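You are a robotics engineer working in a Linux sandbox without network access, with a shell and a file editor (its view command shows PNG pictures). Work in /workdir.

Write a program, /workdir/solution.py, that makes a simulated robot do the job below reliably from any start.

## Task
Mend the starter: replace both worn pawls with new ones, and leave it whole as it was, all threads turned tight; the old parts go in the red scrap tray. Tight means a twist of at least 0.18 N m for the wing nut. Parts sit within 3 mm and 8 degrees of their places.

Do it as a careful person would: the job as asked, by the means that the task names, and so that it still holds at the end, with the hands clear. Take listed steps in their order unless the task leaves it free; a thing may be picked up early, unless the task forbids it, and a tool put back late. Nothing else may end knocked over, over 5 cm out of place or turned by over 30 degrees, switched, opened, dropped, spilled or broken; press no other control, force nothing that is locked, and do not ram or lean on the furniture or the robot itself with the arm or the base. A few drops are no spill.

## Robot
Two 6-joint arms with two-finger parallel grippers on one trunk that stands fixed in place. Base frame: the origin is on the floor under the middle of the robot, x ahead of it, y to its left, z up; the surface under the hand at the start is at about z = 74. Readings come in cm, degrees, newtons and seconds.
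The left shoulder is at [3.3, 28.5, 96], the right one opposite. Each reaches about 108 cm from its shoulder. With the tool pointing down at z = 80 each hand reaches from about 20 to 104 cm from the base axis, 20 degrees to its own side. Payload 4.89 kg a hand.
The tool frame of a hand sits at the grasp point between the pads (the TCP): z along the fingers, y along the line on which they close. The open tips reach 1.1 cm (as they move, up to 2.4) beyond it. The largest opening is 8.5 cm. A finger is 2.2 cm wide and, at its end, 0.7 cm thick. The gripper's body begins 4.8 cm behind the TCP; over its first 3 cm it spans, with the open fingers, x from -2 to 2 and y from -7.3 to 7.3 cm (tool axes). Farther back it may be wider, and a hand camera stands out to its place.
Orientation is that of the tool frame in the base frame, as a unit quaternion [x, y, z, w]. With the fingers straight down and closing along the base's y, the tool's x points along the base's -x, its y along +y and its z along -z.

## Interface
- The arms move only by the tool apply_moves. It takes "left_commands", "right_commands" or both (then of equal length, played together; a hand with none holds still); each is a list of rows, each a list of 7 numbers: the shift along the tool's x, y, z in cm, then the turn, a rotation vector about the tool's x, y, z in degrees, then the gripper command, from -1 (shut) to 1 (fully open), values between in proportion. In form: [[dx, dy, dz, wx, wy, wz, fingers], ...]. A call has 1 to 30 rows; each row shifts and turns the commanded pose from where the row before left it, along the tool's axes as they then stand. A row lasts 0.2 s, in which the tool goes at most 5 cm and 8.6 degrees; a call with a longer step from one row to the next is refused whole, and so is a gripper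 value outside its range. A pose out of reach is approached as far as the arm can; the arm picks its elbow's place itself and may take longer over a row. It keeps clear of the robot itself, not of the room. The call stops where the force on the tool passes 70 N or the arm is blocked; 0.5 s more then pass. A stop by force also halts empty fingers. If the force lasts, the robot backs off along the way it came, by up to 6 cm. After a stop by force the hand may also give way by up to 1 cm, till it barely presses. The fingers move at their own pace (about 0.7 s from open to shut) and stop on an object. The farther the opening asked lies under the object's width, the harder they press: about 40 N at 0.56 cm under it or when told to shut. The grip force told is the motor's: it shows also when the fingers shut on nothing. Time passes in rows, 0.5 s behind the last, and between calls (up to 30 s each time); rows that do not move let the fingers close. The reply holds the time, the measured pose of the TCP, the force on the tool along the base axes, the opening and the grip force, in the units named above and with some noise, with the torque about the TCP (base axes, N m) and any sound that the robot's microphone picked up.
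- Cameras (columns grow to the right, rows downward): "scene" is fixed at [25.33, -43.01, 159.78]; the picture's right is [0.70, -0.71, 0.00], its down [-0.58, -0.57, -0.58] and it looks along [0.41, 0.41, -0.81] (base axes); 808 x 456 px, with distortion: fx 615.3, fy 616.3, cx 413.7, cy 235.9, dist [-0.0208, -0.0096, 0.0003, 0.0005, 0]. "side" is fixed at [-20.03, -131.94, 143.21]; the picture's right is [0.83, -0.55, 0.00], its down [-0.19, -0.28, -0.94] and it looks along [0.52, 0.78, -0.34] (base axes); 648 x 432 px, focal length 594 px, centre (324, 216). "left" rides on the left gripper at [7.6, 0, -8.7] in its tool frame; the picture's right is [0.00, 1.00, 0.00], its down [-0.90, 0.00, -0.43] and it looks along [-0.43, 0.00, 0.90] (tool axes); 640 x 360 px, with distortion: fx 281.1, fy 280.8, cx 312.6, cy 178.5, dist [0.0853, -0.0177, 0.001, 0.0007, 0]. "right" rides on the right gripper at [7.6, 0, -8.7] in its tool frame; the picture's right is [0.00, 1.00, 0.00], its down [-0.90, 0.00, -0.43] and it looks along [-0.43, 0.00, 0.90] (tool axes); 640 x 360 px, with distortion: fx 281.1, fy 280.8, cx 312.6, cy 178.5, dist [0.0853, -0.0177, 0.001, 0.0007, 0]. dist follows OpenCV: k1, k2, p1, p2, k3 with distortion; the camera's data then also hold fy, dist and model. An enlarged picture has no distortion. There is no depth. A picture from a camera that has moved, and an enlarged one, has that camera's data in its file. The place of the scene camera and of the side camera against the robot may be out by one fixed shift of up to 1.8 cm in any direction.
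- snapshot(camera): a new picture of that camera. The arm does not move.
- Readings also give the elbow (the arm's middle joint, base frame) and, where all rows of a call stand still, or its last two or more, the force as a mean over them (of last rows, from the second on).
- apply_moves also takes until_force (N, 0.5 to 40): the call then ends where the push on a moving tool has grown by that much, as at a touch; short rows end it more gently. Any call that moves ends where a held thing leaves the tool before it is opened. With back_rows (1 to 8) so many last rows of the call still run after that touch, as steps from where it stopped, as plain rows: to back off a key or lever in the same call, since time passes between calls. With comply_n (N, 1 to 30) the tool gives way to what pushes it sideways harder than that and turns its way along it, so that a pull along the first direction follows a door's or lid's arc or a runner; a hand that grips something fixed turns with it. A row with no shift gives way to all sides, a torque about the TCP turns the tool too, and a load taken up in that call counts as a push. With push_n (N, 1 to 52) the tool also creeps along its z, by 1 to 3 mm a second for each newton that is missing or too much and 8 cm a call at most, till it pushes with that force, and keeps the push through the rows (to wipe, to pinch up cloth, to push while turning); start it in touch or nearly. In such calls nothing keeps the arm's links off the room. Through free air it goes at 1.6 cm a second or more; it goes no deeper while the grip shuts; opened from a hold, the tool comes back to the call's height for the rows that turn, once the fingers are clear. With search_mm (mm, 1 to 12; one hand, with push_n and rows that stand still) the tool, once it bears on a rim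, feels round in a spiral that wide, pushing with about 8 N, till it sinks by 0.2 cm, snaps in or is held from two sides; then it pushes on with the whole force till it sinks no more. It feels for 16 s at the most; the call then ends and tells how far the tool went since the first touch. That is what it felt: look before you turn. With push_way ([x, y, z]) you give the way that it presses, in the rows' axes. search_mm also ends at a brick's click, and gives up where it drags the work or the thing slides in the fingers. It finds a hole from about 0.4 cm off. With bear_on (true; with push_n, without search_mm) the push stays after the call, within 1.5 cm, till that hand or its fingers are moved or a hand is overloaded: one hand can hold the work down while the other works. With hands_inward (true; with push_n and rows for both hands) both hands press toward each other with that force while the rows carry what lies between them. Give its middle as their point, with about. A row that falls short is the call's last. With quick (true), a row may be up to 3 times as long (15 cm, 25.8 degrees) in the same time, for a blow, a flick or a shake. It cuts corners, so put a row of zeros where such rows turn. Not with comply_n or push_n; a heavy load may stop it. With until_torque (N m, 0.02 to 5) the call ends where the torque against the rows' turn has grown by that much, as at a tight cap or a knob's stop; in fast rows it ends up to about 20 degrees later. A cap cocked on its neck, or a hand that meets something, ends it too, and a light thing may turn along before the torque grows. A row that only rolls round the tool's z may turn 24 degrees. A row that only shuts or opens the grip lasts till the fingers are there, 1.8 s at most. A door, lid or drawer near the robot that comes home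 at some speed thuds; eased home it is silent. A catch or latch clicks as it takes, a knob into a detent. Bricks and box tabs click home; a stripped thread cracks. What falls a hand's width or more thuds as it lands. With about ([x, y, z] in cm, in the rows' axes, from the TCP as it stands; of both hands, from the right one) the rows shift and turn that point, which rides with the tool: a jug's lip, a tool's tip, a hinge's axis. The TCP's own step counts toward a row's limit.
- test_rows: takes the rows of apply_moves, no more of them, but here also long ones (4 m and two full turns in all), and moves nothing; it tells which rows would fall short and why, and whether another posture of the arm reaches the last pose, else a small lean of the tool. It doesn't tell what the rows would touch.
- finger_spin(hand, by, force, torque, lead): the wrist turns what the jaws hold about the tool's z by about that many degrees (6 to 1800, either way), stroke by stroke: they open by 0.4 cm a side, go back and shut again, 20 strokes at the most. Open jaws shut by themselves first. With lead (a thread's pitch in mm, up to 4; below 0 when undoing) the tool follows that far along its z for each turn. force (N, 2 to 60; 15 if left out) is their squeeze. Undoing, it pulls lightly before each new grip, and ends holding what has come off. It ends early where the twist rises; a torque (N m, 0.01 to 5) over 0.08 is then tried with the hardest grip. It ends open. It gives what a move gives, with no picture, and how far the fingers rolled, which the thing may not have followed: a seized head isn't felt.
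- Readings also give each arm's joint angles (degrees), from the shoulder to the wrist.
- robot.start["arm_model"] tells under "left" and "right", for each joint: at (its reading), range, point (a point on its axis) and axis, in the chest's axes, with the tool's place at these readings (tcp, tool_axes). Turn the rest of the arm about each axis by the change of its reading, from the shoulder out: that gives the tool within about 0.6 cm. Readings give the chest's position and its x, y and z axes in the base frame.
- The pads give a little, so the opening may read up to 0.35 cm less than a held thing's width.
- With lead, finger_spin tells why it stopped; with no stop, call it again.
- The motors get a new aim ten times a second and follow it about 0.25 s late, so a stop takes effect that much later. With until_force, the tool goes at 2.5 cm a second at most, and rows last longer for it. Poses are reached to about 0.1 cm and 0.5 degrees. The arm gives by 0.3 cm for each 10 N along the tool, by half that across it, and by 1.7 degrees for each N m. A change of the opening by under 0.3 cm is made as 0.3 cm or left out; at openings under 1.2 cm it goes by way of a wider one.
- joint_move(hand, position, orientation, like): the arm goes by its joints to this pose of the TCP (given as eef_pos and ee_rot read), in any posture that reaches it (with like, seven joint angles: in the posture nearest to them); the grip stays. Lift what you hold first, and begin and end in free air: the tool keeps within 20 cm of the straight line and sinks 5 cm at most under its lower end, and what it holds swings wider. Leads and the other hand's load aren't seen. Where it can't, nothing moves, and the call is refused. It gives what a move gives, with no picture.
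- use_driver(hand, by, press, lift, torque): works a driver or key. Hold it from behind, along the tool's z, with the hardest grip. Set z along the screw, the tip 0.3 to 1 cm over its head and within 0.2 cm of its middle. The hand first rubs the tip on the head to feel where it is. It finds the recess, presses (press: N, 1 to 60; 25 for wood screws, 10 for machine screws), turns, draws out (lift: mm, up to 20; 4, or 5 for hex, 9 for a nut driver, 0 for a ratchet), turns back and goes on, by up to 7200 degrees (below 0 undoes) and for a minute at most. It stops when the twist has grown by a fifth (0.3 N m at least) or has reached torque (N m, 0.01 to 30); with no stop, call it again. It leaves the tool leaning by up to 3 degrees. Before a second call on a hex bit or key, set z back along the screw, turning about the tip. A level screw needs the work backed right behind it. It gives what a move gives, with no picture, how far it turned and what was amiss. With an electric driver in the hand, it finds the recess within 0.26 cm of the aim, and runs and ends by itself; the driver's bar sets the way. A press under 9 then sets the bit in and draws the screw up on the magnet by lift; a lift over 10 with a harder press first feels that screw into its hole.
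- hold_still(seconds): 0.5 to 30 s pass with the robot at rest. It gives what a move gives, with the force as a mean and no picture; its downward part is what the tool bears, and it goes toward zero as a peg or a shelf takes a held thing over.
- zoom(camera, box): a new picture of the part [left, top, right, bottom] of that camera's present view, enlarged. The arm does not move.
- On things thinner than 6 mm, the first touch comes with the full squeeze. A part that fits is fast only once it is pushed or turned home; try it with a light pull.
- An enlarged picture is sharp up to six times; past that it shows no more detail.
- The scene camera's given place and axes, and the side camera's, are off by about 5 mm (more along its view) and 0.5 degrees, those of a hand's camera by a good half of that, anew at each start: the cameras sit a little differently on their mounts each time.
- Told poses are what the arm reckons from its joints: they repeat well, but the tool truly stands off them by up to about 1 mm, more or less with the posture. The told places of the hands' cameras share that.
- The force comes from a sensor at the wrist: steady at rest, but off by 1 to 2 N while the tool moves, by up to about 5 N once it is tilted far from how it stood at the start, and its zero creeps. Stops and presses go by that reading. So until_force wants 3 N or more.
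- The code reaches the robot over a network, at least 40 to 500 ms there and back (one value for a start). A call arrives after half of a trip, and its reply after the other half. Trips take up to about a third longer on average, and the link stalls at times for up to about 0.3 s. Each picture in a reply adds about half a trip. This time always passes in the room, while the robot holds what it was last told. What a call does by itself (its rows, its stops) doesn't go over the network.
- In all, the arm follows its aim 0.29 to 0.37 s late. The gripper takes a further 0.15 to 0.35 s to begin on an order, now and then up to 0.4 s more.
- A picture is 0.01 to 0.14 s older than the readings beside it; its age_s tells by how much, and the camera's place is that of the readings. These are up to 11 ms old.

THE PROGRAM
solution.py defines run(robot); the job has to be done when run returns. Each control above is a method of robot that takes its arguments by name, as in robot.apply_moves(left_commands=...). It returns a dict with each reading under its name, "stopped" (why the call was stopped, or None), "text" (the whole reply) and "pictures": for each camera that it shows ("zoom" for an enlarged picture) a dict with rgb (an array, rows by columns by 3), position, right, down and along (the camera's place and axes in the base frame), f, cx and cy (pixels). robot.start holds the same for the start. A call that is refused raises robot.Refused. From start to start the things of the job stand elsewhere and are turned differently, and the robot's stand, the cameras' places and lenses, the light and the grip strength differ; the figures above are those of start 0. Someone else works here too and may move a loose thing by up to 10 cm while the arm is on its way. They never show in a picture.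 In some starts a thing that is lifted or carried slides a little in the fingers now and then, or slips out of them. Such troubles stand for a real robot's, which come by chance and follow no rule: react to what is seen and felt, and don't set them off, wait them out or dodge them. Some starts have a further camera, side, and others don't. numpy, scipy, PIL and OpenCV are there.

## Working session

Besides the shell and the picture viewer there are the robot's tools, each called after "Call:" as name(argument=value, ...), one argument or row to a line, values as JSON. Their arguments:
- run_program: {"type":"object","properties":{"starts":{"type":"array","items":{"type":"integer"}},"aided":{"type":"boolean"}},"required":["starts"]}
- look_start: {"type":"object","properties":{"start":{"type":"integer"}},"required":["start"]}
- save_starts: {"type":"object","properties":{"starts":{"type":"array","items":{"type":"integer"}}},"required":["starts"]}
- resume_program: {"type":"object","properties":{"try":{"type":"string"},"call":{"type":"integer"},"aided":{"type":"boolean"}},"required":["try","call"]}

Start 0 reads:
time_s: 0.0
left_eef_pos: [52.78, 18.87, 102.58]
left_ee_rot: [0.0, 1.0, 0.0, 0.0]
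left_contact_force: [0.0, 0.0, 0.1]
left_moment: [0.0, 0.0, 0.0]
left_width: 8.5
left_gripper_force: 0.1
left_joint angles: [11.4, 4.0, 0.0, 103.2, 107.2, 90.0, 11.4]
left_elbow: [8.8, 40.72, 138.39]
right_eef_pos: [67.89, -29.49, 102.99]
right_ee_rot: [-0.001, 1.0, 0.0, 0.0]
right_contact_force: [0.1, 0.0, 0.0]
right_moment: [0.01, 0.01, -0.01]
right_width: 8.5
right_gripper_force: 0.0
right_joint angles: [-0.8, 18.7, 0.0, 84.7, 103.4, 90.0, -0.9]
right_elbow: [19.61, -41.49, 136.28]
chest position: [0.01, -0.01, 96.0]
chest axes: [[1.0, -0.0002, 0.0], [0.0002, 1.0, 0.0], [0.0, 0.0, 1.0]]
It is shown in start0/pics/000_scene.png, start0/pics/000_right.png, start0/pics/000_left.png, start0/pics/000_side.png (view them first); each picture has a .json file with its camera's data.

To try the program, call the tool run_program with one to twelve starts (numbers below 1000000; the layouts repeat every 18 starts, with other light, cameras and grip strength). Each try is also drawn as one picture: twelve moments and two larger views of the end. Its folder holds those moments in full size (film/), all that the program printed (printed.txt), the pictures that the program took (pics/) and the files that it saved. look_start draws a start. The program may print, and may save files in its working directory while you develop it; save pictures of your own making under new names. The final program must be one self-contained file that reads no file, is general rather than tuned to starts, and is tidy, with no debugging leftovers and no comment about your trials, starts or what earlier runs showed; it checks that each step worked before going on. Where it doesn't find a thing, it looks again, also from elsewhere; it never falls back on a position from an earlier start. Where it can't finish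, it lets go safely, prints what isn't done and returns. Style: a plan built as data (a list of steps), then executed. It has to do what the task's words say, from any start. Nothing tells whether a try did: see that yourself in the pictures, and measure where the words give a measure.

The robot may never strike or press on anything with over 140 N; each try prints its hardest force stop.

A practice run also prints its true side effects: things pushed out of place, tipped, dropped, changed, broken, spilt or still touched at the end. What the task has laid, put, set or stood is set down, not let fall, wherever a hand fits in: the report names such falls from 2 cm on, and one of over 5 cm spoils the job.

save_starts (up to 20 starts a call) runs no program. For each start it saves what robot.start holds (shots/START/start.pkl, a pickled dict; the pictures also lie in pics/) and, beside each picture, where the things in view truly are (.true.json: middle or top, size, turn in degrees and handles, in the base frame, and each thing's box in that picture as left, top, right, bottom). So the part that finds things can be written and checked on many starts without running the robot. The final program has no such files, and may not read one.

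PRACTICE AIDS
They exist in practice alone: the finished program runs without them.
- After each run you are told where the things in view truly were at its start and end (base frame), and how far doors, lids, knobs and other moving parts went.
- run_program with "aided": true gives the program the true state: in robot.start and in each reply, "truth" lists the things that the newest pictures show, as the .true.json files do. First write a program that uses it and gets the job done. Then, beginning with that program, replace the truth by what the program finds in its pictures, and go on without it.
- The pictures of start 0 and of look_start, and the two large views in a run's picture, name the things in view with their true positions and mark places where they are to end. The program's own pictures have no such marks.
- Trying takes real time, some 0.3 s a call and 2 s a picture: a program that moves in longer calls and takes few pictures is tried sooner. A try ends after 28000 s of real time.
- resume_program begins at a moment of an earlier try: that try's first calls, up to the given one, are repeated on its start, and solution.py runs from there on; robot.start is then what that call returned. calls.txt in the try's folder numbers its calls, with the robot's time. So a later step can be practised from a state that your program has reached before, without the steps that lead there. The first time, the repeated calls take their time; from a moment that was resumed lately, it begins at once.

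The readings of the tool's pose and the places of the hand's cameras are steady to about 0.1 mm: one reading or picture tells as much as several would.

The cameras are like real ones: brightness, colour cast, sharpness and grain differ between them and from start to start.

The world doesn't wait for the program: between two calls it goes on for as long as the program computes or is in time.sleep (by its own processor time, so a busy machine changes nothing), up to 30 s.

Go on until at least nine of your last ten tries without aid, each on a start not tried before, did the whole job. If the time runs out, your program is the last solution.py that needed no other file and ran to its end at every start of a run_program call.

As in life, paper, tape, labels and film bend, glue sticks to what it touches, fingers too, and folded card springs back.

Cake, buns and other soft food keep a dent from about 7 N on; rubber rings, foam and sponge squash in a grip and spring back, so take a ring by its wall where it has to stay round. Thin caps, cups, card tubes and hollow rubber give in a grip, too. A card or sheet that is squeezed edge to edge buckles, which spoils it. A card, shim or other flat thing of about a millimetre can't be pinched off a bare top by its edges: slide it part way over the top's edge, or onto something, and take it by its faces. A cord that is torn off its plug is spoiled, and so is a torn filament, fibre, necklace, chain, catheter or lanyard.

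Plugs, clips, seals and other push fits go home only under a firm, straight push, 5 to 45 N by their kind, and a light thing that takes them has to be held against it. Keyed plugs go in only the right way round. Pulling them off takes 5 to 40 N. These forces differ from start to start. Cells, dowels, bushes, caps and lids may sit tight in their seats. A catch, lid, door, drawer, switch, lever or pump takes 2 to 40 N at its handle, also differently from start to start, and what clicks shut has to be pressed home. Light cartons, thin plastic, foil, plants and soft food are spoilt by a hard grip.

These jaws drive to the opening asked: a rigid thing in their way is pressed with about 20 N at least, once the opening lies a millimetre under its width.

```bash
cd /workdir; ls -laR . | head -50; for f in start0/pics/*.json; do echo $f; cat $f; echo; done; nproc; free -g; python3 -V
```

```text
.:
total 16
drwxr-xr-x  4 agent agent 4096 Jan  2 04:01 .
drwxr-xr-x 22 root  root  4096 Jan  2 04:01 ..
drwxr-xr-x  2 agent agent 4096 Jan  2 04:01 pics
drwxr-xr-x  3 agent agent 4096 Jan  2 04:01 start0

./pics:
total 8
drwxr-xr-x 2 agent agent 4096 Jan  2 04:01 .
drwxr-xr-x 4 agent agent 4096 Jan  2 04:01 ..

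./start0:
total 12
drwxr-xr-x 3 agent agent 4096 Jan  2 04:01 .
drwxr-xr-x 4 agent agent 4096 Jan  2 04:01 ..
drwxr-xr-x 2 agent agent 4096 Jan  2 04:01 pics

./start0/pics:
total 1540
drwxr-xr-x 2 agent agent   4096 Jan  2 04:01 .
drwxr-xr-x 3 agent agent   4096 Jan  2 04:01 ..
-rw-r--r-- 1 agent agent    270 Jan  1  1970 000_left.json
-rw-r--r-- 1 agent agent 319864 Jan  1  1970 000_left.png
-rw-r--r-- 1 agent agent    269 Jan  1  1970 000_right.json
-rw-r--r-- 1 agent agent 305881 Jan  1  1970 000_right.png
-rw-r--r-- 1 agent agent    275 Jan  1  1970 000_scene.json
-rw-r--r-- 1 agent agent 459705 Jan  1  1970 000_scene.png
-rw-r--r-- 1 agent agent    198 Jan  1  1970 000_side.json
-rw-r--r-- 1 agent agent 456595 Jan  1  1970 000_side.png
start0/pics/000_left.json
{"position": [45.14, 18.77, 111.26], "right": [-0.0005, 1.0, 0.0004], "down": [0.9025, 0.0003, 0.4309], "along": [0.4309, 0.0006, -0.9025], "f": 281.1, "cx": 312.6, "cy": 178.5, "fy": 280.8, "dist": [0.0853, -0.0177, 0.001, 0.0007, 0], "model": "radial", "age_s": 0.045}
start0/pics/000_right.json
{"position": [60.25, -29.5, 111.53], "right": [-0.0021, 1.0, 0.0002], "down": [0.9028, 0.0018, 0.4299], "along": [0.4299, 0.001, -0.9028], "f": 281.1, "cx": 312.6, "cy": 178.5, "fy": 280.8, "dist": [0.0853, -0.0177, 0.001, 0.0007, 0], "model": "radial", "age_s": 0.031}
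start0/pics/000_scene.json
{"position": [25.33, -43.01, 159.78], "right": [0.7043, -0.7099, 0.0], "down": [-0.5773, -0.5727, -0.582], "along": [0.4132, 0.4099, -0.8132], "f": 615.3, "cx": 413.7, "cy": 235.9, "fy": 616.3, "dist": [-0.0208, -0.0096, 0.0003, 0.0005, 0], "model": "radial", "age_s": 0.078}
start0/pics/000_side.json
{"position": [-20.03, -131.94, 143.21], "right": [0.8332, -0.553, 0.0], "down": [-0.1862, -0.2804, -0.9416], "along": [0.5208, 0.7845, -0.3366], "f": 593.5, "cx": 324.0, "cy": 216.0, "age_s": 0.101}
2
               total        used        free      shared  buff/cache   available
Mem:               3           0           3           0           0           3
Swap:              0           0           0
Python 3.13.15
```

View /workdir/start0/pics/000_scene.png

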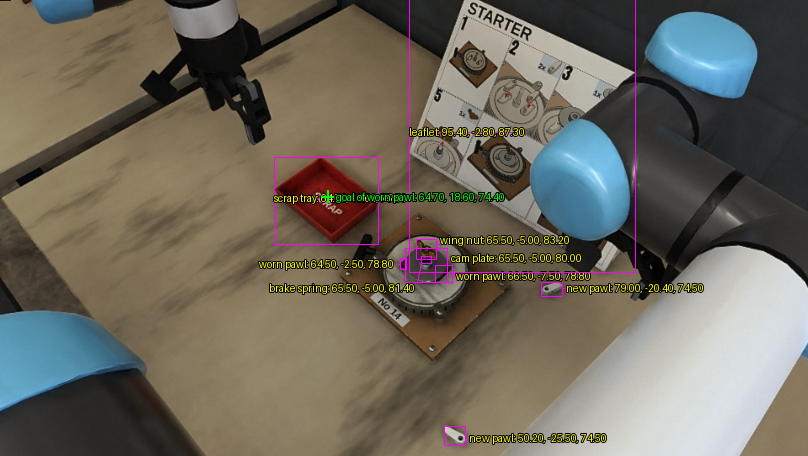

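View /workdir/start0/pics/000_right.png

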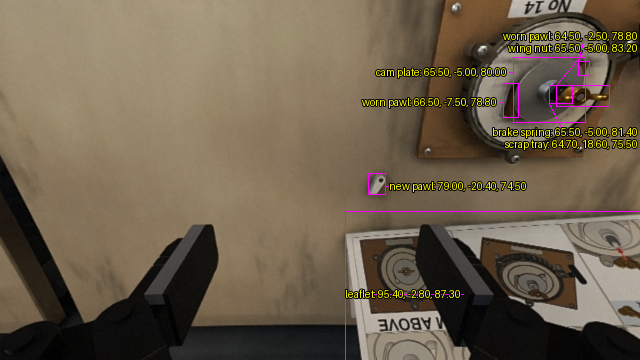

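View /workdir/start0/pics/000_left.png

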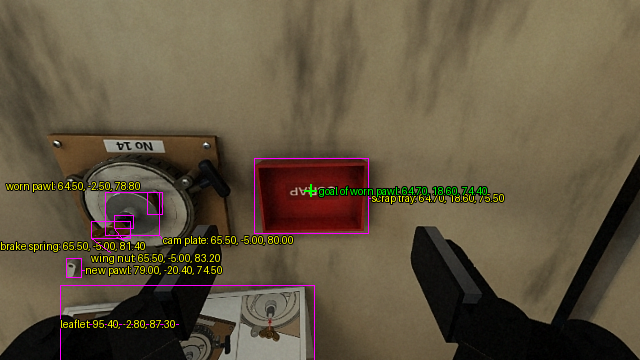

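View /workdir/start0/pics/000_side.png

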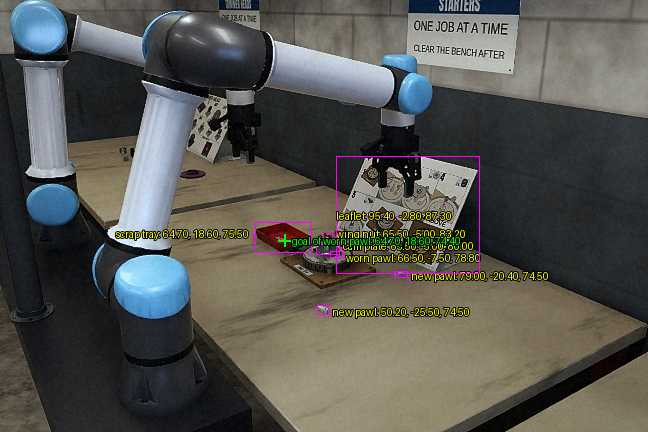

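Call:
save_starts(
  starts=[0,1,2,3,4,5,6,7,8,9,10,11,12,13,14,15,16,17],
)

```text
shots/0: start.pkl, pics/000_scene.true.json, pics/000_right.true.json, pics/000_left.true.json, pics/000_side.true.json
shots/1: start.pkl, pics/000_scene.true.json, pics/000_right.true.json, pics/000_left.true.json, pics/000_side.true.json
shots/2: start.pkl, pics/000_scene.true.json, pics/000_right.true.json, pics/000_left.true.json, pics/000_side.true.json
shots/3: start.pkl, pics/000_scene.true.json, pics/000_right.true.json, pics/000_left.true.json, pics/000_side.true.json
shots/4: start.pkl, pics/000_scene.true.json, pics/000_right.true.json, pics/000_left.true.json, pics/000_side.true.json
shots/5: start.pkl, pics/000_scene.true.json, pics/000_right.true.json, pics/000_left.true.json, pics/000_side.true.json
shots/6: start.pkl, pics/000_scene.true.json, pics/000_right.true.json, pics/000_left.true.json, pics/000_side.true.json
shots/7: start.pkl, pics/000_scene.true.json, pics/000_right.true.json, pics/000_left.true.json, pics/000_side.true.json
shots/8: start.pkl, pics/000_scene.true.json, pics/000_right.true.json, pics/000_left.true.json, pics/000_side.true.json
shots/9: start.pkl, pics/000_scene.true.json, pics/000_right.true.json, pics/000_left.true.json, pics/000_side.true.json
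shots/10: start.pkl, pics/000_scene.true.json, pics/000_right.true.json, pics/000_left.true.json, pics/000_side.true.json
shots/11: start.pkl, pics/000_scene.true.json, pics/000_right.true.json, pics/000_left.true.json, pics/000_side.true.json
shots/12: start.pkl, pics/000_scene.true.json, pics/000_right.true.json, pics/000_left.true.json, pics/000_side.true.json
shots/13: start.pkl, pics/000_scene.true.json, pics/000_right.true.json, pics/000_left.true.json, pics/000_side.true.json
shots/14: start.pkl, pics/000_scene.true.json, pics/000_right.true.json, pics/000_left.true.json, pics/000_side.true.json
shots/15: start.pkl, pics/000_scene.true.json, pics/000_right.true.json, pics/000_left.true.json, pics/000_side.true.json
shots/16: start.pkl, pics/000_scene.true.json, pics/000_right.true.json, pics/000_left.true.json, pics/000_side.true.json
shots/17: start.pkl, pics/000_scene.true.json, pics/000_right.true.json, pics/000_left.true.json, pics/000_side.true.json
```

```bash
cd /workdir; ls shots/0 shots/0/pics; cat shots/0/pics/000_scene.true.json; echo; python3 -c "
import pickle
s=pickle.load(open('shots/0/start.pkl','rb'))
for k,v in s.items():
    if k=='pictures':
        for c,p in v.items(): print(c,{a:(b if a!='rgb' else b.shape) for a,b in p.items()})
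    else: print(k,repr(v))
"
```

```text
shots/0:
pics
start.pkl

shots/0/pics:
000_left.json
000_left.png
000_left.true.json
000_right.json
000_right.png
000_right.true.json
000_scene.json
000_scene.png
000_scene.true.json
000_side.json
000_side.png
000_side.true.json
{"time_s": 0.0, "things": [{"name": "new pawl", "centre": [50.2, -25.5, 74.5], "size": [1.3, 3.4, 1.1], "yaw": 15.0, "tilt": 0, "foot_top_z": [74.0, 75.1], "box": [444, 426, 465, 445]}, {"name": "new pawl", "centre": [79.0, -20.4, 74.5], "size": [1.3, 3.4, 1.1], "yaw": -110.0, "tilt": 0, "foot_top_z": [74.0, 75.1], "box": [541, 282, 562, 296]}, {"name": "cam plate", "centre": [65.5, -5.0, 80.0], "size": [5.9, 5.9, 1.3], "yaw": -90.0, "tilt": 0, "foot_top_z": [79.3, 80.6], "box": [405, 248, 447, 282]}, {"name": "brake spring", "centre": [65.5, -5.0, 81.4], "size": [1.5, 1.5, 1.6], "yaw": -90.0, "tilt": 0, "foot_top_z": [80.6, 82.2], "box": [421, 256, 431, 263]}, {"name": "wing nut", "centre": [65.5, -5.0, 83.2], "size": [4.0, 1.5, 2.0], "yaw": -90.0, "tilt": 0, "foot_top_z": [82.2, 84.2], "box": [416, 239, 436, 259]}, {"name": "worn pawl", "centre": [66.5, -7.5, 78.8], "size": [1.3, 3.4, 1.1], "yaw": -90.0, "tilt": 0, "foot_top_z": [78.2, 79.3], "box": [435, 265, 452, 282]}, {"name": "worn pawl", "centre": [64.5, -2.5, 78.8], "size": [1.3, 3.4, 1.1], "yaw": 90.0, "tilt": 0, "foot_top_z": [78.2, 79.3], "box": [400, 258, 406, 269]}, {"name": "red scrap tray", "top": [64.7, 18.6, 74.4], "size": [12.8, 8.8], "yaw": -88.0}, {"name": "scrap tray", "centre": [64.7, 18.6, 75.5], "size": [15.0, 11.0, 3.0], "yaw": -88.0, "tilt": 0, "foot_top_z": [74.0, 77.0], "box": [274, 157, 378, 244]}, {"name": "leaflet", "centre": [95.4, -2.8, 87.3], "size": [42.0, 19.3, 26.5], "yaw": -84.0, "tilt": 0, "foot_top_z": [74.0, 100.5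], "box": [409, -3, 635, 272]}]}
stopped None
text 'time_s: 0.0\nleft_eef_pos: [52.78, 18.87, 102.58]\nleft_ee_rot: [0.0, 1.0, 0.0, 0.0]\nleft_contact_force: [0.0, 0.0, 0.1]\nleft_moment: [0.0, 0.0, 0.0]\nleft_width: 8.5\nleft_gripper_force: 0.1\nleft_joint angles: [11.4, 4.0, 0.0, 103.2, 107.2, 90.0, 11.4]\nleft_elbow: [8.8, 40.72, 138.39]\nright_eef_pos: [67.89, -29.49, 102.99]\nright_ee_rot: [-0.001, 1.0, 0.0, 0.0]\nright_contact_force: [0.1, 0.0, 0.0]\nright_moment: [0.01, 0.01, -0.01]\nright_width: 8.5\nright_gripper_force: 0.0\nright_joint angles: [-0.8, 18.7, 0.0, 84.7, 103.4, 90.0, -0.9]\nright_elbow: [19.61, -41.49, 136.28]\nchest position: [0.01, -0.01, 96.0]\nchest axes: [[1.0, -0.0002, 0.0], [0.0002, 1.0, 0.0], [0.0, 0.0, 1.0]]'
time_s 0.0
left_eef_pos [52.78, 18.87, 102.58]
left_ee_rot [0.0, 1.0, 0.0, 0.0]
left_contact_force [0.0, 0.0, 0.1]
left_moment [0.0, 0.0, 0.0]
left_width 8.5
left_gripper_force 0.1
left_joint angles [11.4, 4.0, 0.0, 103.2, 107.2, 90.0, 11.4]
left_elbow [8.8, 40.72, 138.39]
right_eef_pos [67.89, -29.49, 102.99]
right_ee_rot [-0.001, 1.0, 0.0, 0.0]
right_contact_force [0.1, 0.0, 0.0]
right_moment [0.01, 0.01, -0.01]
right_width 8.5
right_gripper_force 0.0
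right_joint angles [-0.8, 18.7, 0.0, 84.7, 103.4, 90.0, -0.9]
right_elbow [19.61, -41.49, 136.28]
chest position [0.01, -0.01, 96.0]
chest axes [[1.0, -0.0002, 0.0], [0.0002, 1.0, 0.0], [0.0, 0.0, 1.0]]
scene {'position': array([ 25.33, -43.01, 159.78]), 'right': array([ 0.7043, -0.7099,  0.    ]), 'down': array([-0.5773, -0.5727, -0.582 ]), 'along': array([ 0.4132,  0.4099, -0.8132]), 'f': 615.3, 'cx': 413.7, 'cy': 235.9, 'fy': 616.3, 'dist': array([-0.0208, -0.0096,  0.0003,  0.0005,  0.    ]), 'model': 'radial', 'age_s': 0.078, 'rgb': (456, 808, 3)}
right {'position': array([ 60.25, -29.5 , 111.53]), 'right': array([-2.1e-03,  1.0e+00,  2.0e-04]), 'down': array([0.9028, 0.0018, 0.4299]), 'along': array([ 0.4299,  0.001 , -0.9028]), 'f': 281.1, 'cx': 312.6, 'cy': 178.5, 'fy': 280.8, 'dist': array([ 0.0853, -0.0177,  0.001 ,  0.0007,  0.    ]), 'model': 'radial', 'age_s': 0.031, 'rgb': (360, 640, 3)}
left {'position': array([ 45.14,  18.77, 111.26]), 'right': array([-5.e-04,  1.e+00,  4.e-04]), 'down': array([9.025e-01, 3.000e-04, 4.309e-01]), 'along': array([ 4.309e-01,  6.000e-04, -9.025e-01]), 'f': 281.1, 'cx': 312.6, 'cy': 178.5, 'fy': 280.8, 'dist': array([ 0.0853, -0.0177,  0.001 ,  0.0007,  0.    ]), 'model': 'radial', 'age_s': 0.045, 'rgb': (360, 640, 3)}
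side {'position': array([ -20.03, -131.94,  143.21]), 'right': array([ 0.8332, -0.553 ,  0.    ]), 'down': array([-0.1862, -0.2804, -0.9416]), 'along': array([ 0.5208,  0.7845, -0.3366]), 'f': 593.5, 'cx': 324.0, 'cy': 216.0, 'age_s': 0.101, 'rgb': (432, 648, 3)}
arm_model {'left': {'at': [11.4, 4.02, 0.01, 103.2, 107.24, 90.0, 11.41], 'range': [[-170.0, 170.0], [-95.0, 112.0], [0.0, 0.0], [2.0, 164.0], [-66.0, 273.0], [-170.0, 170.0], [-175.0, 175.0]], 'point': [[6.0, 42.0, 0.0], [3.27, 28.47, 0.0], [3.27, 28.47, 0.0], [8.79, 40.72, 42.4], [45.49, 33.32, 30.79], [42.98, 20.87, 30.79], [52.78, 18.9, 20.79]], 'axis': [[0.0, 0.0, -1.0], [0.1977, 0.9803, 0.0], [0.0, 0.0, 0.0], [0.1977, 0.9803, 0.0], [-0.1977, -0.9803, 0.0], [0.9803, -0.1977, 0.0003], [-0.0003, 0.0001, 1.0]], 'slides': [False, False, False, False, False, False, False], 'tcp': [52.79, 18.89, 6.59], 'tool_axes': [[-1.0, -0.0001, -0.0003], [-0.0001, 1.0, -0.0001], [0.0003, -0.0001, -1.0]]}, 'right': {'at': [-0.81, 18.67, 0.0, 84.72, 103.36, 90.02, -0.91], 'range': [[-170.0, 170.0], [-95.0, 112.0], [0.0, 0.0], [2.0, 164.0], [-66.0, 273.0], [-170.0, 170.0], [-175.0, 175.0]], 'point': [[6.0, -42.0, 0.0], [6.19, -28.2, 0.0], [6.19, -28.2, 0.0], [19.61, -41.49, 40.26], [57.74, -42.03, 31.19], [57.92, -29.33, 31.19], [67.92, -29.48, 21.18]], 'axis': [[0.0, 0.0, 1.0], [0.0141, 0.9999, 0.0], [0.0, 0.0, 0.0], [0.0141, 0.9999, 0.0], [-0.0141, -0.9999, 0.0], [-0.9999, 0.0141, 0.0005], [-0.0005, -0.0003, -1.0]], 'slides': [False, False, False, False, False, False, False], 'tcp': [67.91, -29.48, 6.98], 'tool_axes': [[-1.0, -0.0017, 0.0005], [-0.0017, 1.0, -0.0003], [-0.0005, -0.0003, -1.0]]}}
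```

```bash
cd /workdir; cat > summ.py <<'E'
import pickle,json,glob,numpy as np
for s in range(18):
    st=pickle.load(open(f'shots/{s}/start.pkl','rb'))
    th={}
    for f in sorted(glob.glob(f'shots/{s}/pics/*.true.json')):
        for t in json.load(open(f))['things']:
            th[(t['name'],tuple(t.get('centre',t.get('top'))))]=t
    print('==',s,list(st['pictures']),'L',st['left_eef_pos'],'R',st['right_eef_pos'],'chest',st['chest position'],st['chest axes'][0], 'scene',st['pictures']['scene']['position'])
    for k,t in sorted(th.items()):
        if t['name']=='red scrap tray': continue
        print('   ',t['name'],k[1],t['size'],t['yaw'],t.get('tilt'),t.get('foot_top_z'))
E
python3 summ.py
python3 - <<'E'
from PIL import Image
W=Image.new('RGB',(808*3//1,456*3))
for part in range(2):
    for i in range(9):
        W.paste(Image.open(f'/workdir/shots/{part*9+i}/pics/000_scene.png'),((i%3)*808,(i//3)*456))
    W.resize((1818,1026)).save(f'/workdir/pics/scenes{part}.png')
E
```

```text
== 0 ['scene', 'right', 'left', 'side'] L [52.78, 18.87, 102.58] R [67.89, -29.49, 102.99] chest [0.01, -0.01, 96.0] [1.0, -0.0002, 0.0] scene [ 25.33 -43.01 159.78]
    brake spring (65.5, -5.0, 81.4) [1.5, 1.5, 1.6] -90.0 0 [80.6, 82.2]
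    cam plate (65.5, -5.0, 80.0) [5.9, 5.9, 1.3] -90.0 0 [79.3, 80.6]
    leaflet (95.4, -2.8, 87.3) [42.0, 19.3, 26.5] -84.0 0 [74.0, 100.5]
    new pawl (50.2, -25.5, 74.5) [1.3, 3.4, 1.1] 15.0 0 [74.0, 75.1]
    new pawl (79.0, -20.4, 74.5) [1.3, 3.4, 1.1] -110.0 0 [74.0, 75.1]
    scrap tray (64.7, 18.6, 75.5) [15.0, 11.0, 3.0] -88.0 0 [74.0, 77.0]
    wing nut (65.5, -5.0, 83.2) [4.0, 1.5, 2.0] -90.0 0 [82.2, 84.2]
    worn pawl (64.5, -2.5, 78.8) [1.3, 3.4, 1.1] 90.0 0 [78.2, 79.3]
    worn pawl (66.5, -7.5, 78.8) [1.3, 3.4, 1.1] -90.0 0 [78.2, 79.3]
== 1 ['scene', 'right', 'left', 'side'] L [57.7, 19.11, 111.25] R [65.31, -30.61, 101.92] chest [-0.0, -0.0, 96.02] [1.0, -0.0002, 0.0] scene [ 28.28 -28.13 160.76]
    brake spring (80.5, 0.0, 81.4) [1.5, 1.5, 1.6] -90.0 0 [80.6, 82.2]
    cam plate (80.5, 0.0, 80.0) [5.9, 5.9, 1.3] -90.0 0 [79.3, 80.6]
    new pawl (65.1, -23.5, 74.5) [1.3, 3.4, 1.1] 157.0 0 [74.0, 75.1]
    new pawl (68.9, -10.2, 74.5) [1.3, 3.4, 1.1] 27.0 0 [74.0, 75.1]
    scrap tray (78.8, 31.8, 75.5) [15.0, 11.0, 3.0] -102.0 0 [74.0, 77.0]
    wing nut (80.5, 0.0, 83.2) [4.0, 1.5, 2.0] -90.0 0 [82.2, 84.2]
    worn pawl (79.5, 2.5, 78.8) [1.3, 3.4, 1.1] 90.0 0 [78.2, 79.3]
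    worn pawl (81.5, -2.5, 78.8) [1.3, 3.4, 1.1] -90.0 0 [78.2, 79.3]
== 2 ['scene', 'right', 'left', 'side'] L [56.87, 18.59, 103.0] R [52.53, -28.92, 102.31] chest [-0.01, -0.0, 96.0] [1.0, 0.0, 0.0] scene [ 57.01  73.21 144.68]
    brake spring (75.5, -5.0, 81.4) [1.5, 1.5, 1.6] -90.0 0 [80.6, 82.2]
    cam plate (75.5, -5.0, 80.0) [5.9, 5.9, 1.3] -90.0 0 [79.3, 80.6]
    new pawl (51.1, -19.3, 74.5) [1.3, 3.4, 1.1] -18.0 0 [74.0, 75.1]
    new pawl (76.1, -26.3, 74.5) [1.3, 3.4, 1.1] 112.0 0 [74.0, 75.1]
    scrap tray (81.7, 22.7, 75.5) [15.0, 11.0, 3.0] -115.0 0 [74.0, 77.0]
    wing nut (75.5, -5.0, 83.2) [4.0, 1.5, 2.0] -90.0 0 [82.2, 84.2]
    worn pawl (74.5, -2.5, 78.8) [1.3, 3.4, 1.1] 90.0 0 [78.2, 79.3]
    worn pawl (76.5, -7.5, 78.8) [1.3, 3.4, 1.1] -90.0 0 [78.2, 79.3]
== 3 ['scene', 'right', 'left', 'side'] L [55.36, 39.51, 106.54] R [64.63, -14.69, 103.47] chest [-0.01, 0.01, 95.99] [1.0, -0.0002, 0.0] scene [ 77.2  -54.3  132.67]
    brake spring (75.5, 10.0, 81.4) [1.5, 1.5, 1.6] -90.0 0 [80.6, 82.2]
    cam plate (75.5, 10.0, 80.0) [5.9, 5.9, 1.3] -90.0 0 [79.3, 80.6]
    new pawl (69.5, -7.2, 74.5) [1.3, 3.4, 1.1] -44.0 0 [74.0, 75.1]
    new pawl (85.1, -6.8, 74.5) [1.3, 3.4, 1.1] 54.0 0 [74.0, 75.1]
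    scrap tray (69.4, 38.2, 75.5) [15.0, 11.0, 3.0] -69.0 0 [74.0, 77.0]
    wing nut (75.5, 10.0, 83.2) [4.0, 1.5, 2.0] -90.0 0 [82.2, 84.2]
    worn pawl (74.5, 12.5, 78.8) [1.3, 3.4, 1.1] 90.0 0 [78.2, 79.3]
    worn pawl (76.5, 7.5, 78.8) [1.3, 3.4, 1.1] -90.0 0 [78.2, 79.3]
== 4 ['scene', 'right', 'left', 'side'] L [51.11, 23.02, 110.51] R [64.28, -22.67, 109.48] chest [0.01, -0.01, 96.0] [1.0, -0.0002, 0.0] scene [ 77.21 -55.26 148.59]
    brake spring (75.5, 0.0, 81.4) [1.5, 1.5, 1.6] -90.0 0 [80.6, 82.2]
    cam plate (75.5, 0.0, 80.0) [5.9, 5.9, 1.3] -90.0 0 [79.3, 80.6]
    new pawl (68.1, -16.7, 74.5) [1.3, 3.4, 1.1] 172.0 0 [74.0, 75.1]
    new pawl (78.1, -19.9, 74.5) [1.3, 3.4, 1.1] -7.0 0 [74.0, 75.1]
    scrap tray (74.6, 24.5, 75.5) [15.0, 11.0, 3.0] -60.0 0 [74.0, 77.0]
    wing nut (75.5, 0.0, 83.2) [4.0, 1.5, 2.0] -90.0 0 [82.2, 84.2]
    worn pawl (74.5, 2.5, 78.8) [1.3, 3.4, 1.1] 90.0 0 [78.2, 79.3]
    worn pawl (76.5, -2.5, 78.8) [1.3, 3.4, 1.1] -90.0 0 [78.2, 79.3]
== 5 ['scene', 'right', 'left', 'side'] L [54.0, 31.79, 111.9] R [57.74, -13.88, 104.8] chest [0.02, -0.0, 96.0] [1.0, -0.0002, 0.0] scene [ 22.5   71.07 133.75]
    brake spring (80.5, 10.0, 81.4) [1.5, 1.5, 1.6] -90.0 0 [80.6, 82.2]
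    cam plate (80.5, 10.0, 80.0) [5.9, 5.9, 1.3] -90.0 0 [79.3, 80.6]
    new pawl (70.1, -3.0, 74.5) [1.3, 3.4, 1.1] 146.0 0 [74.0, 75.1]
    new pawl (71.9, -8.8, 74.5) [1.3, 3.4, 1.1] -32.0 0 [74.0, 75.1]
    scrap tray (70.6, 37.9, 75.5) [15.0, 11.0, 3.0] -116.0 0 [74.0, 77.0]
    wing nut (80.5, 10.0, 83.2) [4.0, 1.5, 2.0] -90.0 0 [82.2, 84.2]
    worn pawl (79.5, 12.5, 78.8) [1.3, 3.4, 1.1] 90.0 0 [78.2, 79.3]
    worn pawl (81.5, 7.5, 78.8) [1.3, 3.4, 1.1] -90.0 0 [78.2, 79.3]
== 6 ['scene', 'right', 'left', 'side'] L [53.84, 15.5, 112.71] R [50.3, -24.74, 111.16] chest [0.01, 0.01, 95.99] [1.0, -0.0002, 0.0] scene [101.89  40.61 152.86]
    brake spring (70.5, -5.0, 81.4) [1.5, 1.5, 1.6] -90.0 0 [80.6, 82.2]
    cam plate (70.5, -5.0, 80.0) [5.9, 5.9, 1.3] -90.0 0 [79.3, 80.6]
    new pawl (52.6, -26.3, 74.5) [1.3, 3.4, 1.1] 173.0 0 [74.0, 75.1]
    new pawl (58.8, -25.6, 74.5) [1.3, 3.4, 1.1] 48.0 0 [74.0, 75.1]
    scrap tray (75.3, 20.6, 75.5) [15.0, 11.0, 3.0] -107.0 0 [74.0, 77.0]
    wing nut (70.5, -5.0, 83.2) [4.0, 1.5, 2.0] -90.0 0 [82.2, 84.2]
    worn pawl (69.5, -2.5, 78.8) [1.3, 3.4, 1.1] 90.0 0 [78.2, 79.3]
    worn pawl (71.5, -7.5, 78.8) [1.3, 3.4, 1.1] -90.0 0 [78.2, 79.3]
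== 7 ['scene', 'right', 'left', 'side'] L [59.56, 11.19, 109.14] R [58.63, -34.12, 104.55] chest [-0.02, 0.02, 96.0] [1.0, -0.0002, 0.0] scene [ 57.66 -74.87 153.02]
    brake spring (85.5, -10.0, 81.4) [1.5, 1.5, 1.6] -90.0 0 [80.6, 82.2]
    cam plate (85.5, -10.0, 80.0) [5.9, 5.9, 1.3] -90.0 0 [79.3, 80.6]
    new pawl (70.5, -22.2, 74.5) [1.3, 3.4, 1.1] 171.0 0 [74.0, 75.1]
    new pawl (75.2, -45.2, 74.5) [1.3, 3.4, 1.1] -164.0 0 [74.0, 75.1]
    wing nut (85.5, -10.0, 83.2) [4.0, 1.5, 2.0] -90.0 0 [82.2, 84.2]
    worn pawl (84.5, -7.5, 78.8) [1.3, 3.4, 1.1] 90.0 0 [78.2, 79.3]
    worn pawl (86.5, -12.5, 78.8) [1.3, 3.4, 1.1] -90.0 0 [78.2, 79.3]
== 8 ['scene', 'right', 'left', 'side'] L [60.85, 24.9, 105.14] R [57.82, -37.16, 106.72] chest [-0.01, 0.0, 96.0] [1.0, -0.0002, 0.0] scene [ 68.41 -82.23 137.18]
    brake spring (80.5, -10.0, 81.4) [1.5, 1.5, 1.6] -90.0 0 [80.6, 82.2]
    cam plate (80.5, -10.0, 80.0) [5.9, 5.9, 1.3] -90.0 0 [79.3, 80.6]
    new pawl (62.8, -7.6, 74.5) [1.3, 3.4, 1.1] -144.0 0 [74.0, 75.1]
    new pawl (73.4, -27.4, 74.5) [1.3, 3.4, 1.1] -16.0 0 [74.0, 75.1]
    scrap tray (80.9, 23.3, 75.5) [15.0, 11.0, 3.0] -114.0 0 [74.0, 77.0]
    wing nut (80.5, -10.0, 83.2) [4.0, 1.5, 2.0] -90.0 0 [82.2, 84.2]
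    worn pawl (79.5, -7.5, 78.8) [1.3, 3.4, 1.1] 90.0 0 [78.2, 79.3]
    worn pawl (81.5, -12.5, 78.8) [1.3, 3.4, 1.1] -90.0 0 [78.2, 79.3]
== 9 ['scene', 'right', 'left', 'side'] L [51.71, 21.66, 109.21] R [62.47, -40.29, 103.14] chest [-0.0, 0.0, 96.01] [1.0, 0.0, 0.0] scene [ -4.32 -54.68 139.61]
    brake spring (65.5, -5.0, 81.4) [1.5, 1.5, 1.6] -90.0 0 [80.6, 82.2]
    cam plate (65.5, -5.0, 80.0) [5.9, 5.9, 1.3] -90.0 0 [79.3, 80.6]
    leaflet (91.5, -18.4, 87.3) [42.0, 19.3, 26.5] -99.0 0 [74.0, 100.5]
    new pawl (43.5, -17.2, 74.5) [1.3, 3.4, 1.1] 85.0 0 [74.0, 75.1]
    new pawl (59.4, -20.0, 74.5) [1.3, 3.4, 1.1] 121.0 0 [74.0, 75.1]
    scrap tray (79.3, 14.7, 75.5) [15.0, 11.0, 3.0] -76.0 0 [74.0, 77.0]
    wing nut (65.5, -5.0, 83.2) [4.0, 1.5, 2.0] -90.0 0 [82.2, 84.2]
    worn pawl (64.5, -2.5, 78.8) [1.3, 3.4, 1.1] 90.0 0 [78.2, 79.3]
    worn pawl (66.5, -7.5, 78.8) [1.3, 3.4, 1.1] -90.0 0 [78.2, 79.3]
== 10 ['scene', 'right', 'left', 'side'] L [49.67, 25.78, 110.98] R [53.5, -16.68, 110.96] chest [0.01, -0.0, 96.01] [1.0, -0.0002, 0.0] scene [ 25.55  65.17 133.15]
    brake spring (75.5, 10.0, 81.4) [1.5, 1.5, 1.6] -90.0 0 [80.6, 82.2]
    cam plate (75.5, 10.0, 80.0) [5.9, 5.9, 1.3] -90.0 0 [79.3, 80.6]
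    new pawl (65.7, -8.8, 74.5) [1.3, 3.4, 1.1] -21.0 0 [74.0, 75.1]
    new pawl (79.9, -1.8, 74.5) [1.3, 3.4, 1.1] 100.0 0 [74.0, 75.1]
    scrap tray (73.8, 31.5, 75.5) [15.0, 11.0, 3.0] -118.0 0 [74.0, 77.0]
    wing nut (75.5, 10.0, 83.2) [4.0, 1.5, 2.0] -90.0 0 [82.2, 84.2]
    worn pawl (74.5, 12.5, 78.8) [1.3, 3.4, 1.1] 90.0 0 [78.2, 79.3]
    worn pawl (76.5, 7.5, 78.8) [1.3, 3.4, 1.1] -90.0 0 [78.2, 79.3]
== 11 ['scene', 'right', 'left', 'side'] L [53.73, 15.77, 101.77] R [64.41, -26.18, 102.38] chest [-0.02, -0.0, 96.0] [1.0, -0.0002, 0.0] scene [116.92  33.97 153.73]
    brake spring (85.5, -5.0, 81.4) [1.5, 1.5, 1.6] -90.0 0 [80.6, 82.2]
    cam plate (85.5, -5.0, 80.0) [5.9, 5.9, 1.3] -90.0 0 [79.3, 80.6]
    new pawl (74.7, -12.8, 74.5) [1.3, 3.4, 1.1] -14.0 0 [74.0, 75.1]
    new pawl (89.0, -19.2, 74.5) [1.3, 3.4, 1.1] 147.0 0 [74.0, 75.1]
    scrap tray (87.7, 15.6, 75.5) [15.0, 11.0, 3.0] -108.0 0 [74.0, 77.0]
    wing nut (85.5, -5.0, 83.2) [4.0, 1.5, 2.0] -90.0 0 [82.2, 84.2]
    worn pawl (84.5, -2.5, 78.8) [1.3, 3.4, 1.1] 90.0 0 [78.2, 79.3]
    worn pawl (86.5, -7.5, 78.8) [1.3, 3.4, 1.1] -90.0 0 [78.2, 79.3]
== 12 ['scene', 'right', 'left', 'side'] L [50.66, 24.02, 104.87] R [51.7, -21.64, 103.4] chest [0.01, -0.01, 96.02] [1.0, -0.0002, 0.0] scene [ 93.86  43.67 151.94]
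    brake spring (65.5, 0.0, 81.4) [1.5, 1.5, 1.6] -90.0 0 [80.6, 82.2]
    cam plate (65.5, 0.0, 80.0) [5.9, 5.9, 1.3] -90.0 0 [79.3, 80.6]
    new pawl (57.2, -15.8, 74.5) [1.3, 3.4, 1.1] 53.0 0 [74.0, 75.1]
    new pawl (59.0, -32.8, 74.5) [1.3, 3.4, 1.1] -112.0 0 [74.0, 75.1]
    scrap tray (59.2, 25.5, 75.5) [15.0, 11.0, 3.0] -63.0 0 [74.0, 77.0]
    wing nut (65.5, 0.0, 83.2) [4.0, 1.5, 2.0] -90.0 0 [82.2, 84.2]
    worn pawl (64.5, 2.5, 78.8) [1.3, 3.4, 1.1] 90.0 0 [78.2, 79.3]
    worn pawl (66.5, -2.5, 78.8) [1.3, 3.4, 1.1] -90.0 0 [78.2, 79.3]
== 13 ['scene', 'right', 'left', 'side'] L [66.16, 41.19, 110.6] R [54.09, -14.66, 102.49] chest [-0.01, -0.01, 96.0] [1.0, -0.0002, 0.0] scene [ 26.11  76.05 144.25]
    brake spring (65.5, 10.0, 81.4) [1.5, 1.5, 1.6] -90.0 0 [80.6, 82.2]
    cam plate (65.5, 10.0, 80.0) [5.9, 5.9, 1.3] -90.0 0 [79.3, 80.6]
    new pawl (52.6, -3.8, 74.5) [1.3, 3.4, 1.1] 19.0 0 [74.0, 75.1]
    new pawl (64.5, -4.7, 74.5) [1.3, 3.4, 1.1] 140.0 0 [74.0, 75.1]
    scrap tray (59.8, 38.1, 75.5) [15.0, 11.0, 3.0] -78.0 0 [74.0, 77.0]
    wing nut (65.5, 10.0, 83.2) [4.0, 1.5, 2.0] -90.0 0 [82.2, 84.2]
    worn pawl (64.5, 12.5, 78.8) [1.3, 3.4, 1.1] 90.0 0 [78.2, 79.3]
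    worn pawl (66.5, 7.5, 78.8) [1.3, 3.4, 1.1] -90.0 0 [78.2, 79.3]
== 14 ['scene', 'right', 'left', 'side'] L [62.57, 34.59, 103.15] R [54.24, -14.05, 112.0] chest [-0.0, 0.01, 96.02] [1.0, 0.0, 0.0] scene [ 57.38 -50.24 143.18]
    brake spring (65.5, 10.0, 81.4) [1.5, 1.5, 1.6] -90.0 0 [80.6, 82.2]
    cam plate (65.5, 10.0, 80.0) [5.9, 5.9, 1.3] -90.0 0 [79.3, 80.6]
    leaflet (91.4, 9.2, 87.3) [42.0, 19.3, 26.5] -75.0 0 [74.0, 100.5]
    new pawl (53.9, 4.8, 74.5) [1.3, 3.4, 1.1] -113.0 0 [74.0, 75.1]
    new pawl (60.3, -4.6, 74.5) [1.3, 3.4, 1.1] 95.0 0 [74.0, 75.1]
    scrap tray (62.2, 41.8, 75.5) [15.0, 11.0, 3.0] -97.0 0 [74.0, 77.0]
    wing nut (65.5, 10.0, 83.2) [4.0, 1.5, 2.0] -90.0 0 [82.2, 84.2]
    worn pawl (64.5, 12.5, 78.8) [1.3, 3.4, 1.1] 90.0 0 [78.2, 79.3]
    worn pawl (66.5, 7.5, 78.8) [1.3, 3.4, 1.1] -90.0 0 [78.2, 79.3]
== 15 ['scene', 'right', 'left', 'side'] L [55.93, 33.4, 107.1] R [55.0, -10.87, 109.52] chest [0.01, -0.0, 96.03] [1.0, -0.0002, 0.0] scene [ 36.97 -49.56 139.45]
    brake spring (65.5, 10.0, 81.4) [1.5, 1.5, 1.6] -90.0 0 [80.6, 82.2]
    cam plate (65.5, 10.0, 80.0) [5.9, 5.9, 1.3] -90.0 0 [79.3, 80.6]
    new pawl (55.7, -14.2, 74.5) [1.3, 3.4, 1.1] -121.0 0 [74.0, 75.1]
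    new pawl (76.1, 1.2, 74.5) [1.3, 3.4, 1.1] -8.0 0 [74.0, 75.1]
    scrap tray (70.7, 36.7, 75.5) [15.0, 11.0, 3.0] -74.0 0 [74.0, 77.0]
    wing nut (65.5, 10.0, 83.2) [4.0, 1.5, 2.0] -90.0 0 [82.2, 84.2]
    worn pawl (64.5, 12.5, 78.8) [1.3, 3.4, 1.1] 90.0 0 [78.2, 79.3]
    worn pawl (66.5, 7.5, 78.8) [1.3, 3.4, 1.1] -90.0 0 [78.2, 79.3]
== 16 ['scene', 'right', 'left', 'side'] L [54.69, 33.22, 107.94] R [52.72, -19.06, 107.27] chest [0.0, 0.0, 95.99] [1.0, 0.0, 0.0] scene [ 40.77 -57.69 134.99]
    brake spring (75.5, 5.0, 81.4) [1.5, 1.5, 1.6] -90.0 0 [80.6, 82.2]
    cam plate (75.5, 5.0, 80.0) [5.9, 5.9, 1.3] -90.0 0 [79.3, 80.6]
    new pawl (61.8, -2.2, 74.5) [1.3, 3.4, 1.1] -28.0 0 [74.0, 75.1]
    new pawl (62.2, -15.3, 74.5) [1.3, 3.4, 1.1] 88.0 0 [74.0, 75.1]
    scrap tray (75.8, 25.2, 75.5) [15.0, 11.0, 3.0] -111.0 0 [74.0, 77.0]
    wing nut (75.5, 5.0, 83.2) [4.0, 1.5, 2.0] -90.0 0 [82.2, 84.2]
    worn pawl (74.5, 7.5, 78.8) [1.3, 3.4, 1.1] 90.0 0 [78.2, 79.3]
    worn pawl (76.5, 2.5, 78.8) [1.3, 3.4, 1.1] -90.0 0 [78.2, 79.3]
== 17 ['scene', 'right', 'left', 'side'] L [61.47, 33.11, 104.15] R [53.48, -16.77, 112.15] chest [-0.01, -0.0, 95.99] [1.0, -0.0002, 0.0] scene [ 67.81 -48.07 151.92]
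    brake spring (75.5, 5.0, 81.4) [1.5, 1.5, 1.6] -90.0 0 [80.6, 82.2]
    cam plate (75.5, 5.0, 80.0) [5.9, 5.9, 1.3] -90.0 0 [79.3, 80.6]
    new pawl (65.9, -13.3, 74.5) [1.3, 3.4, 1.1] -130.0 0 [74.0, 75.1]
    new pawl (82.5, -18.3, 74.5) [1.3, 3.4, 1.1] -158.0 0 [74.0, 75.1]
    scrap tray (73.5, 33.3, 75.5) [15.0, 11.0, 3.0] -110.0 0 [74.0, 77.0]
    wing nut (75.5, 5.0, 83.2) [4.0, 1.5, 2.0] -90.0 0 [82.2, 84.2]
    worn pawl (74.5, 7.5, 78.8) [1.3, 3.4, 1.1] 90.0 0 [78.2, 79.3]
    worn pawl (76.5, 2.5, 78.8) [1.3, 3.4, 1.1] -90.0 0 [78.2, 79.3]
```

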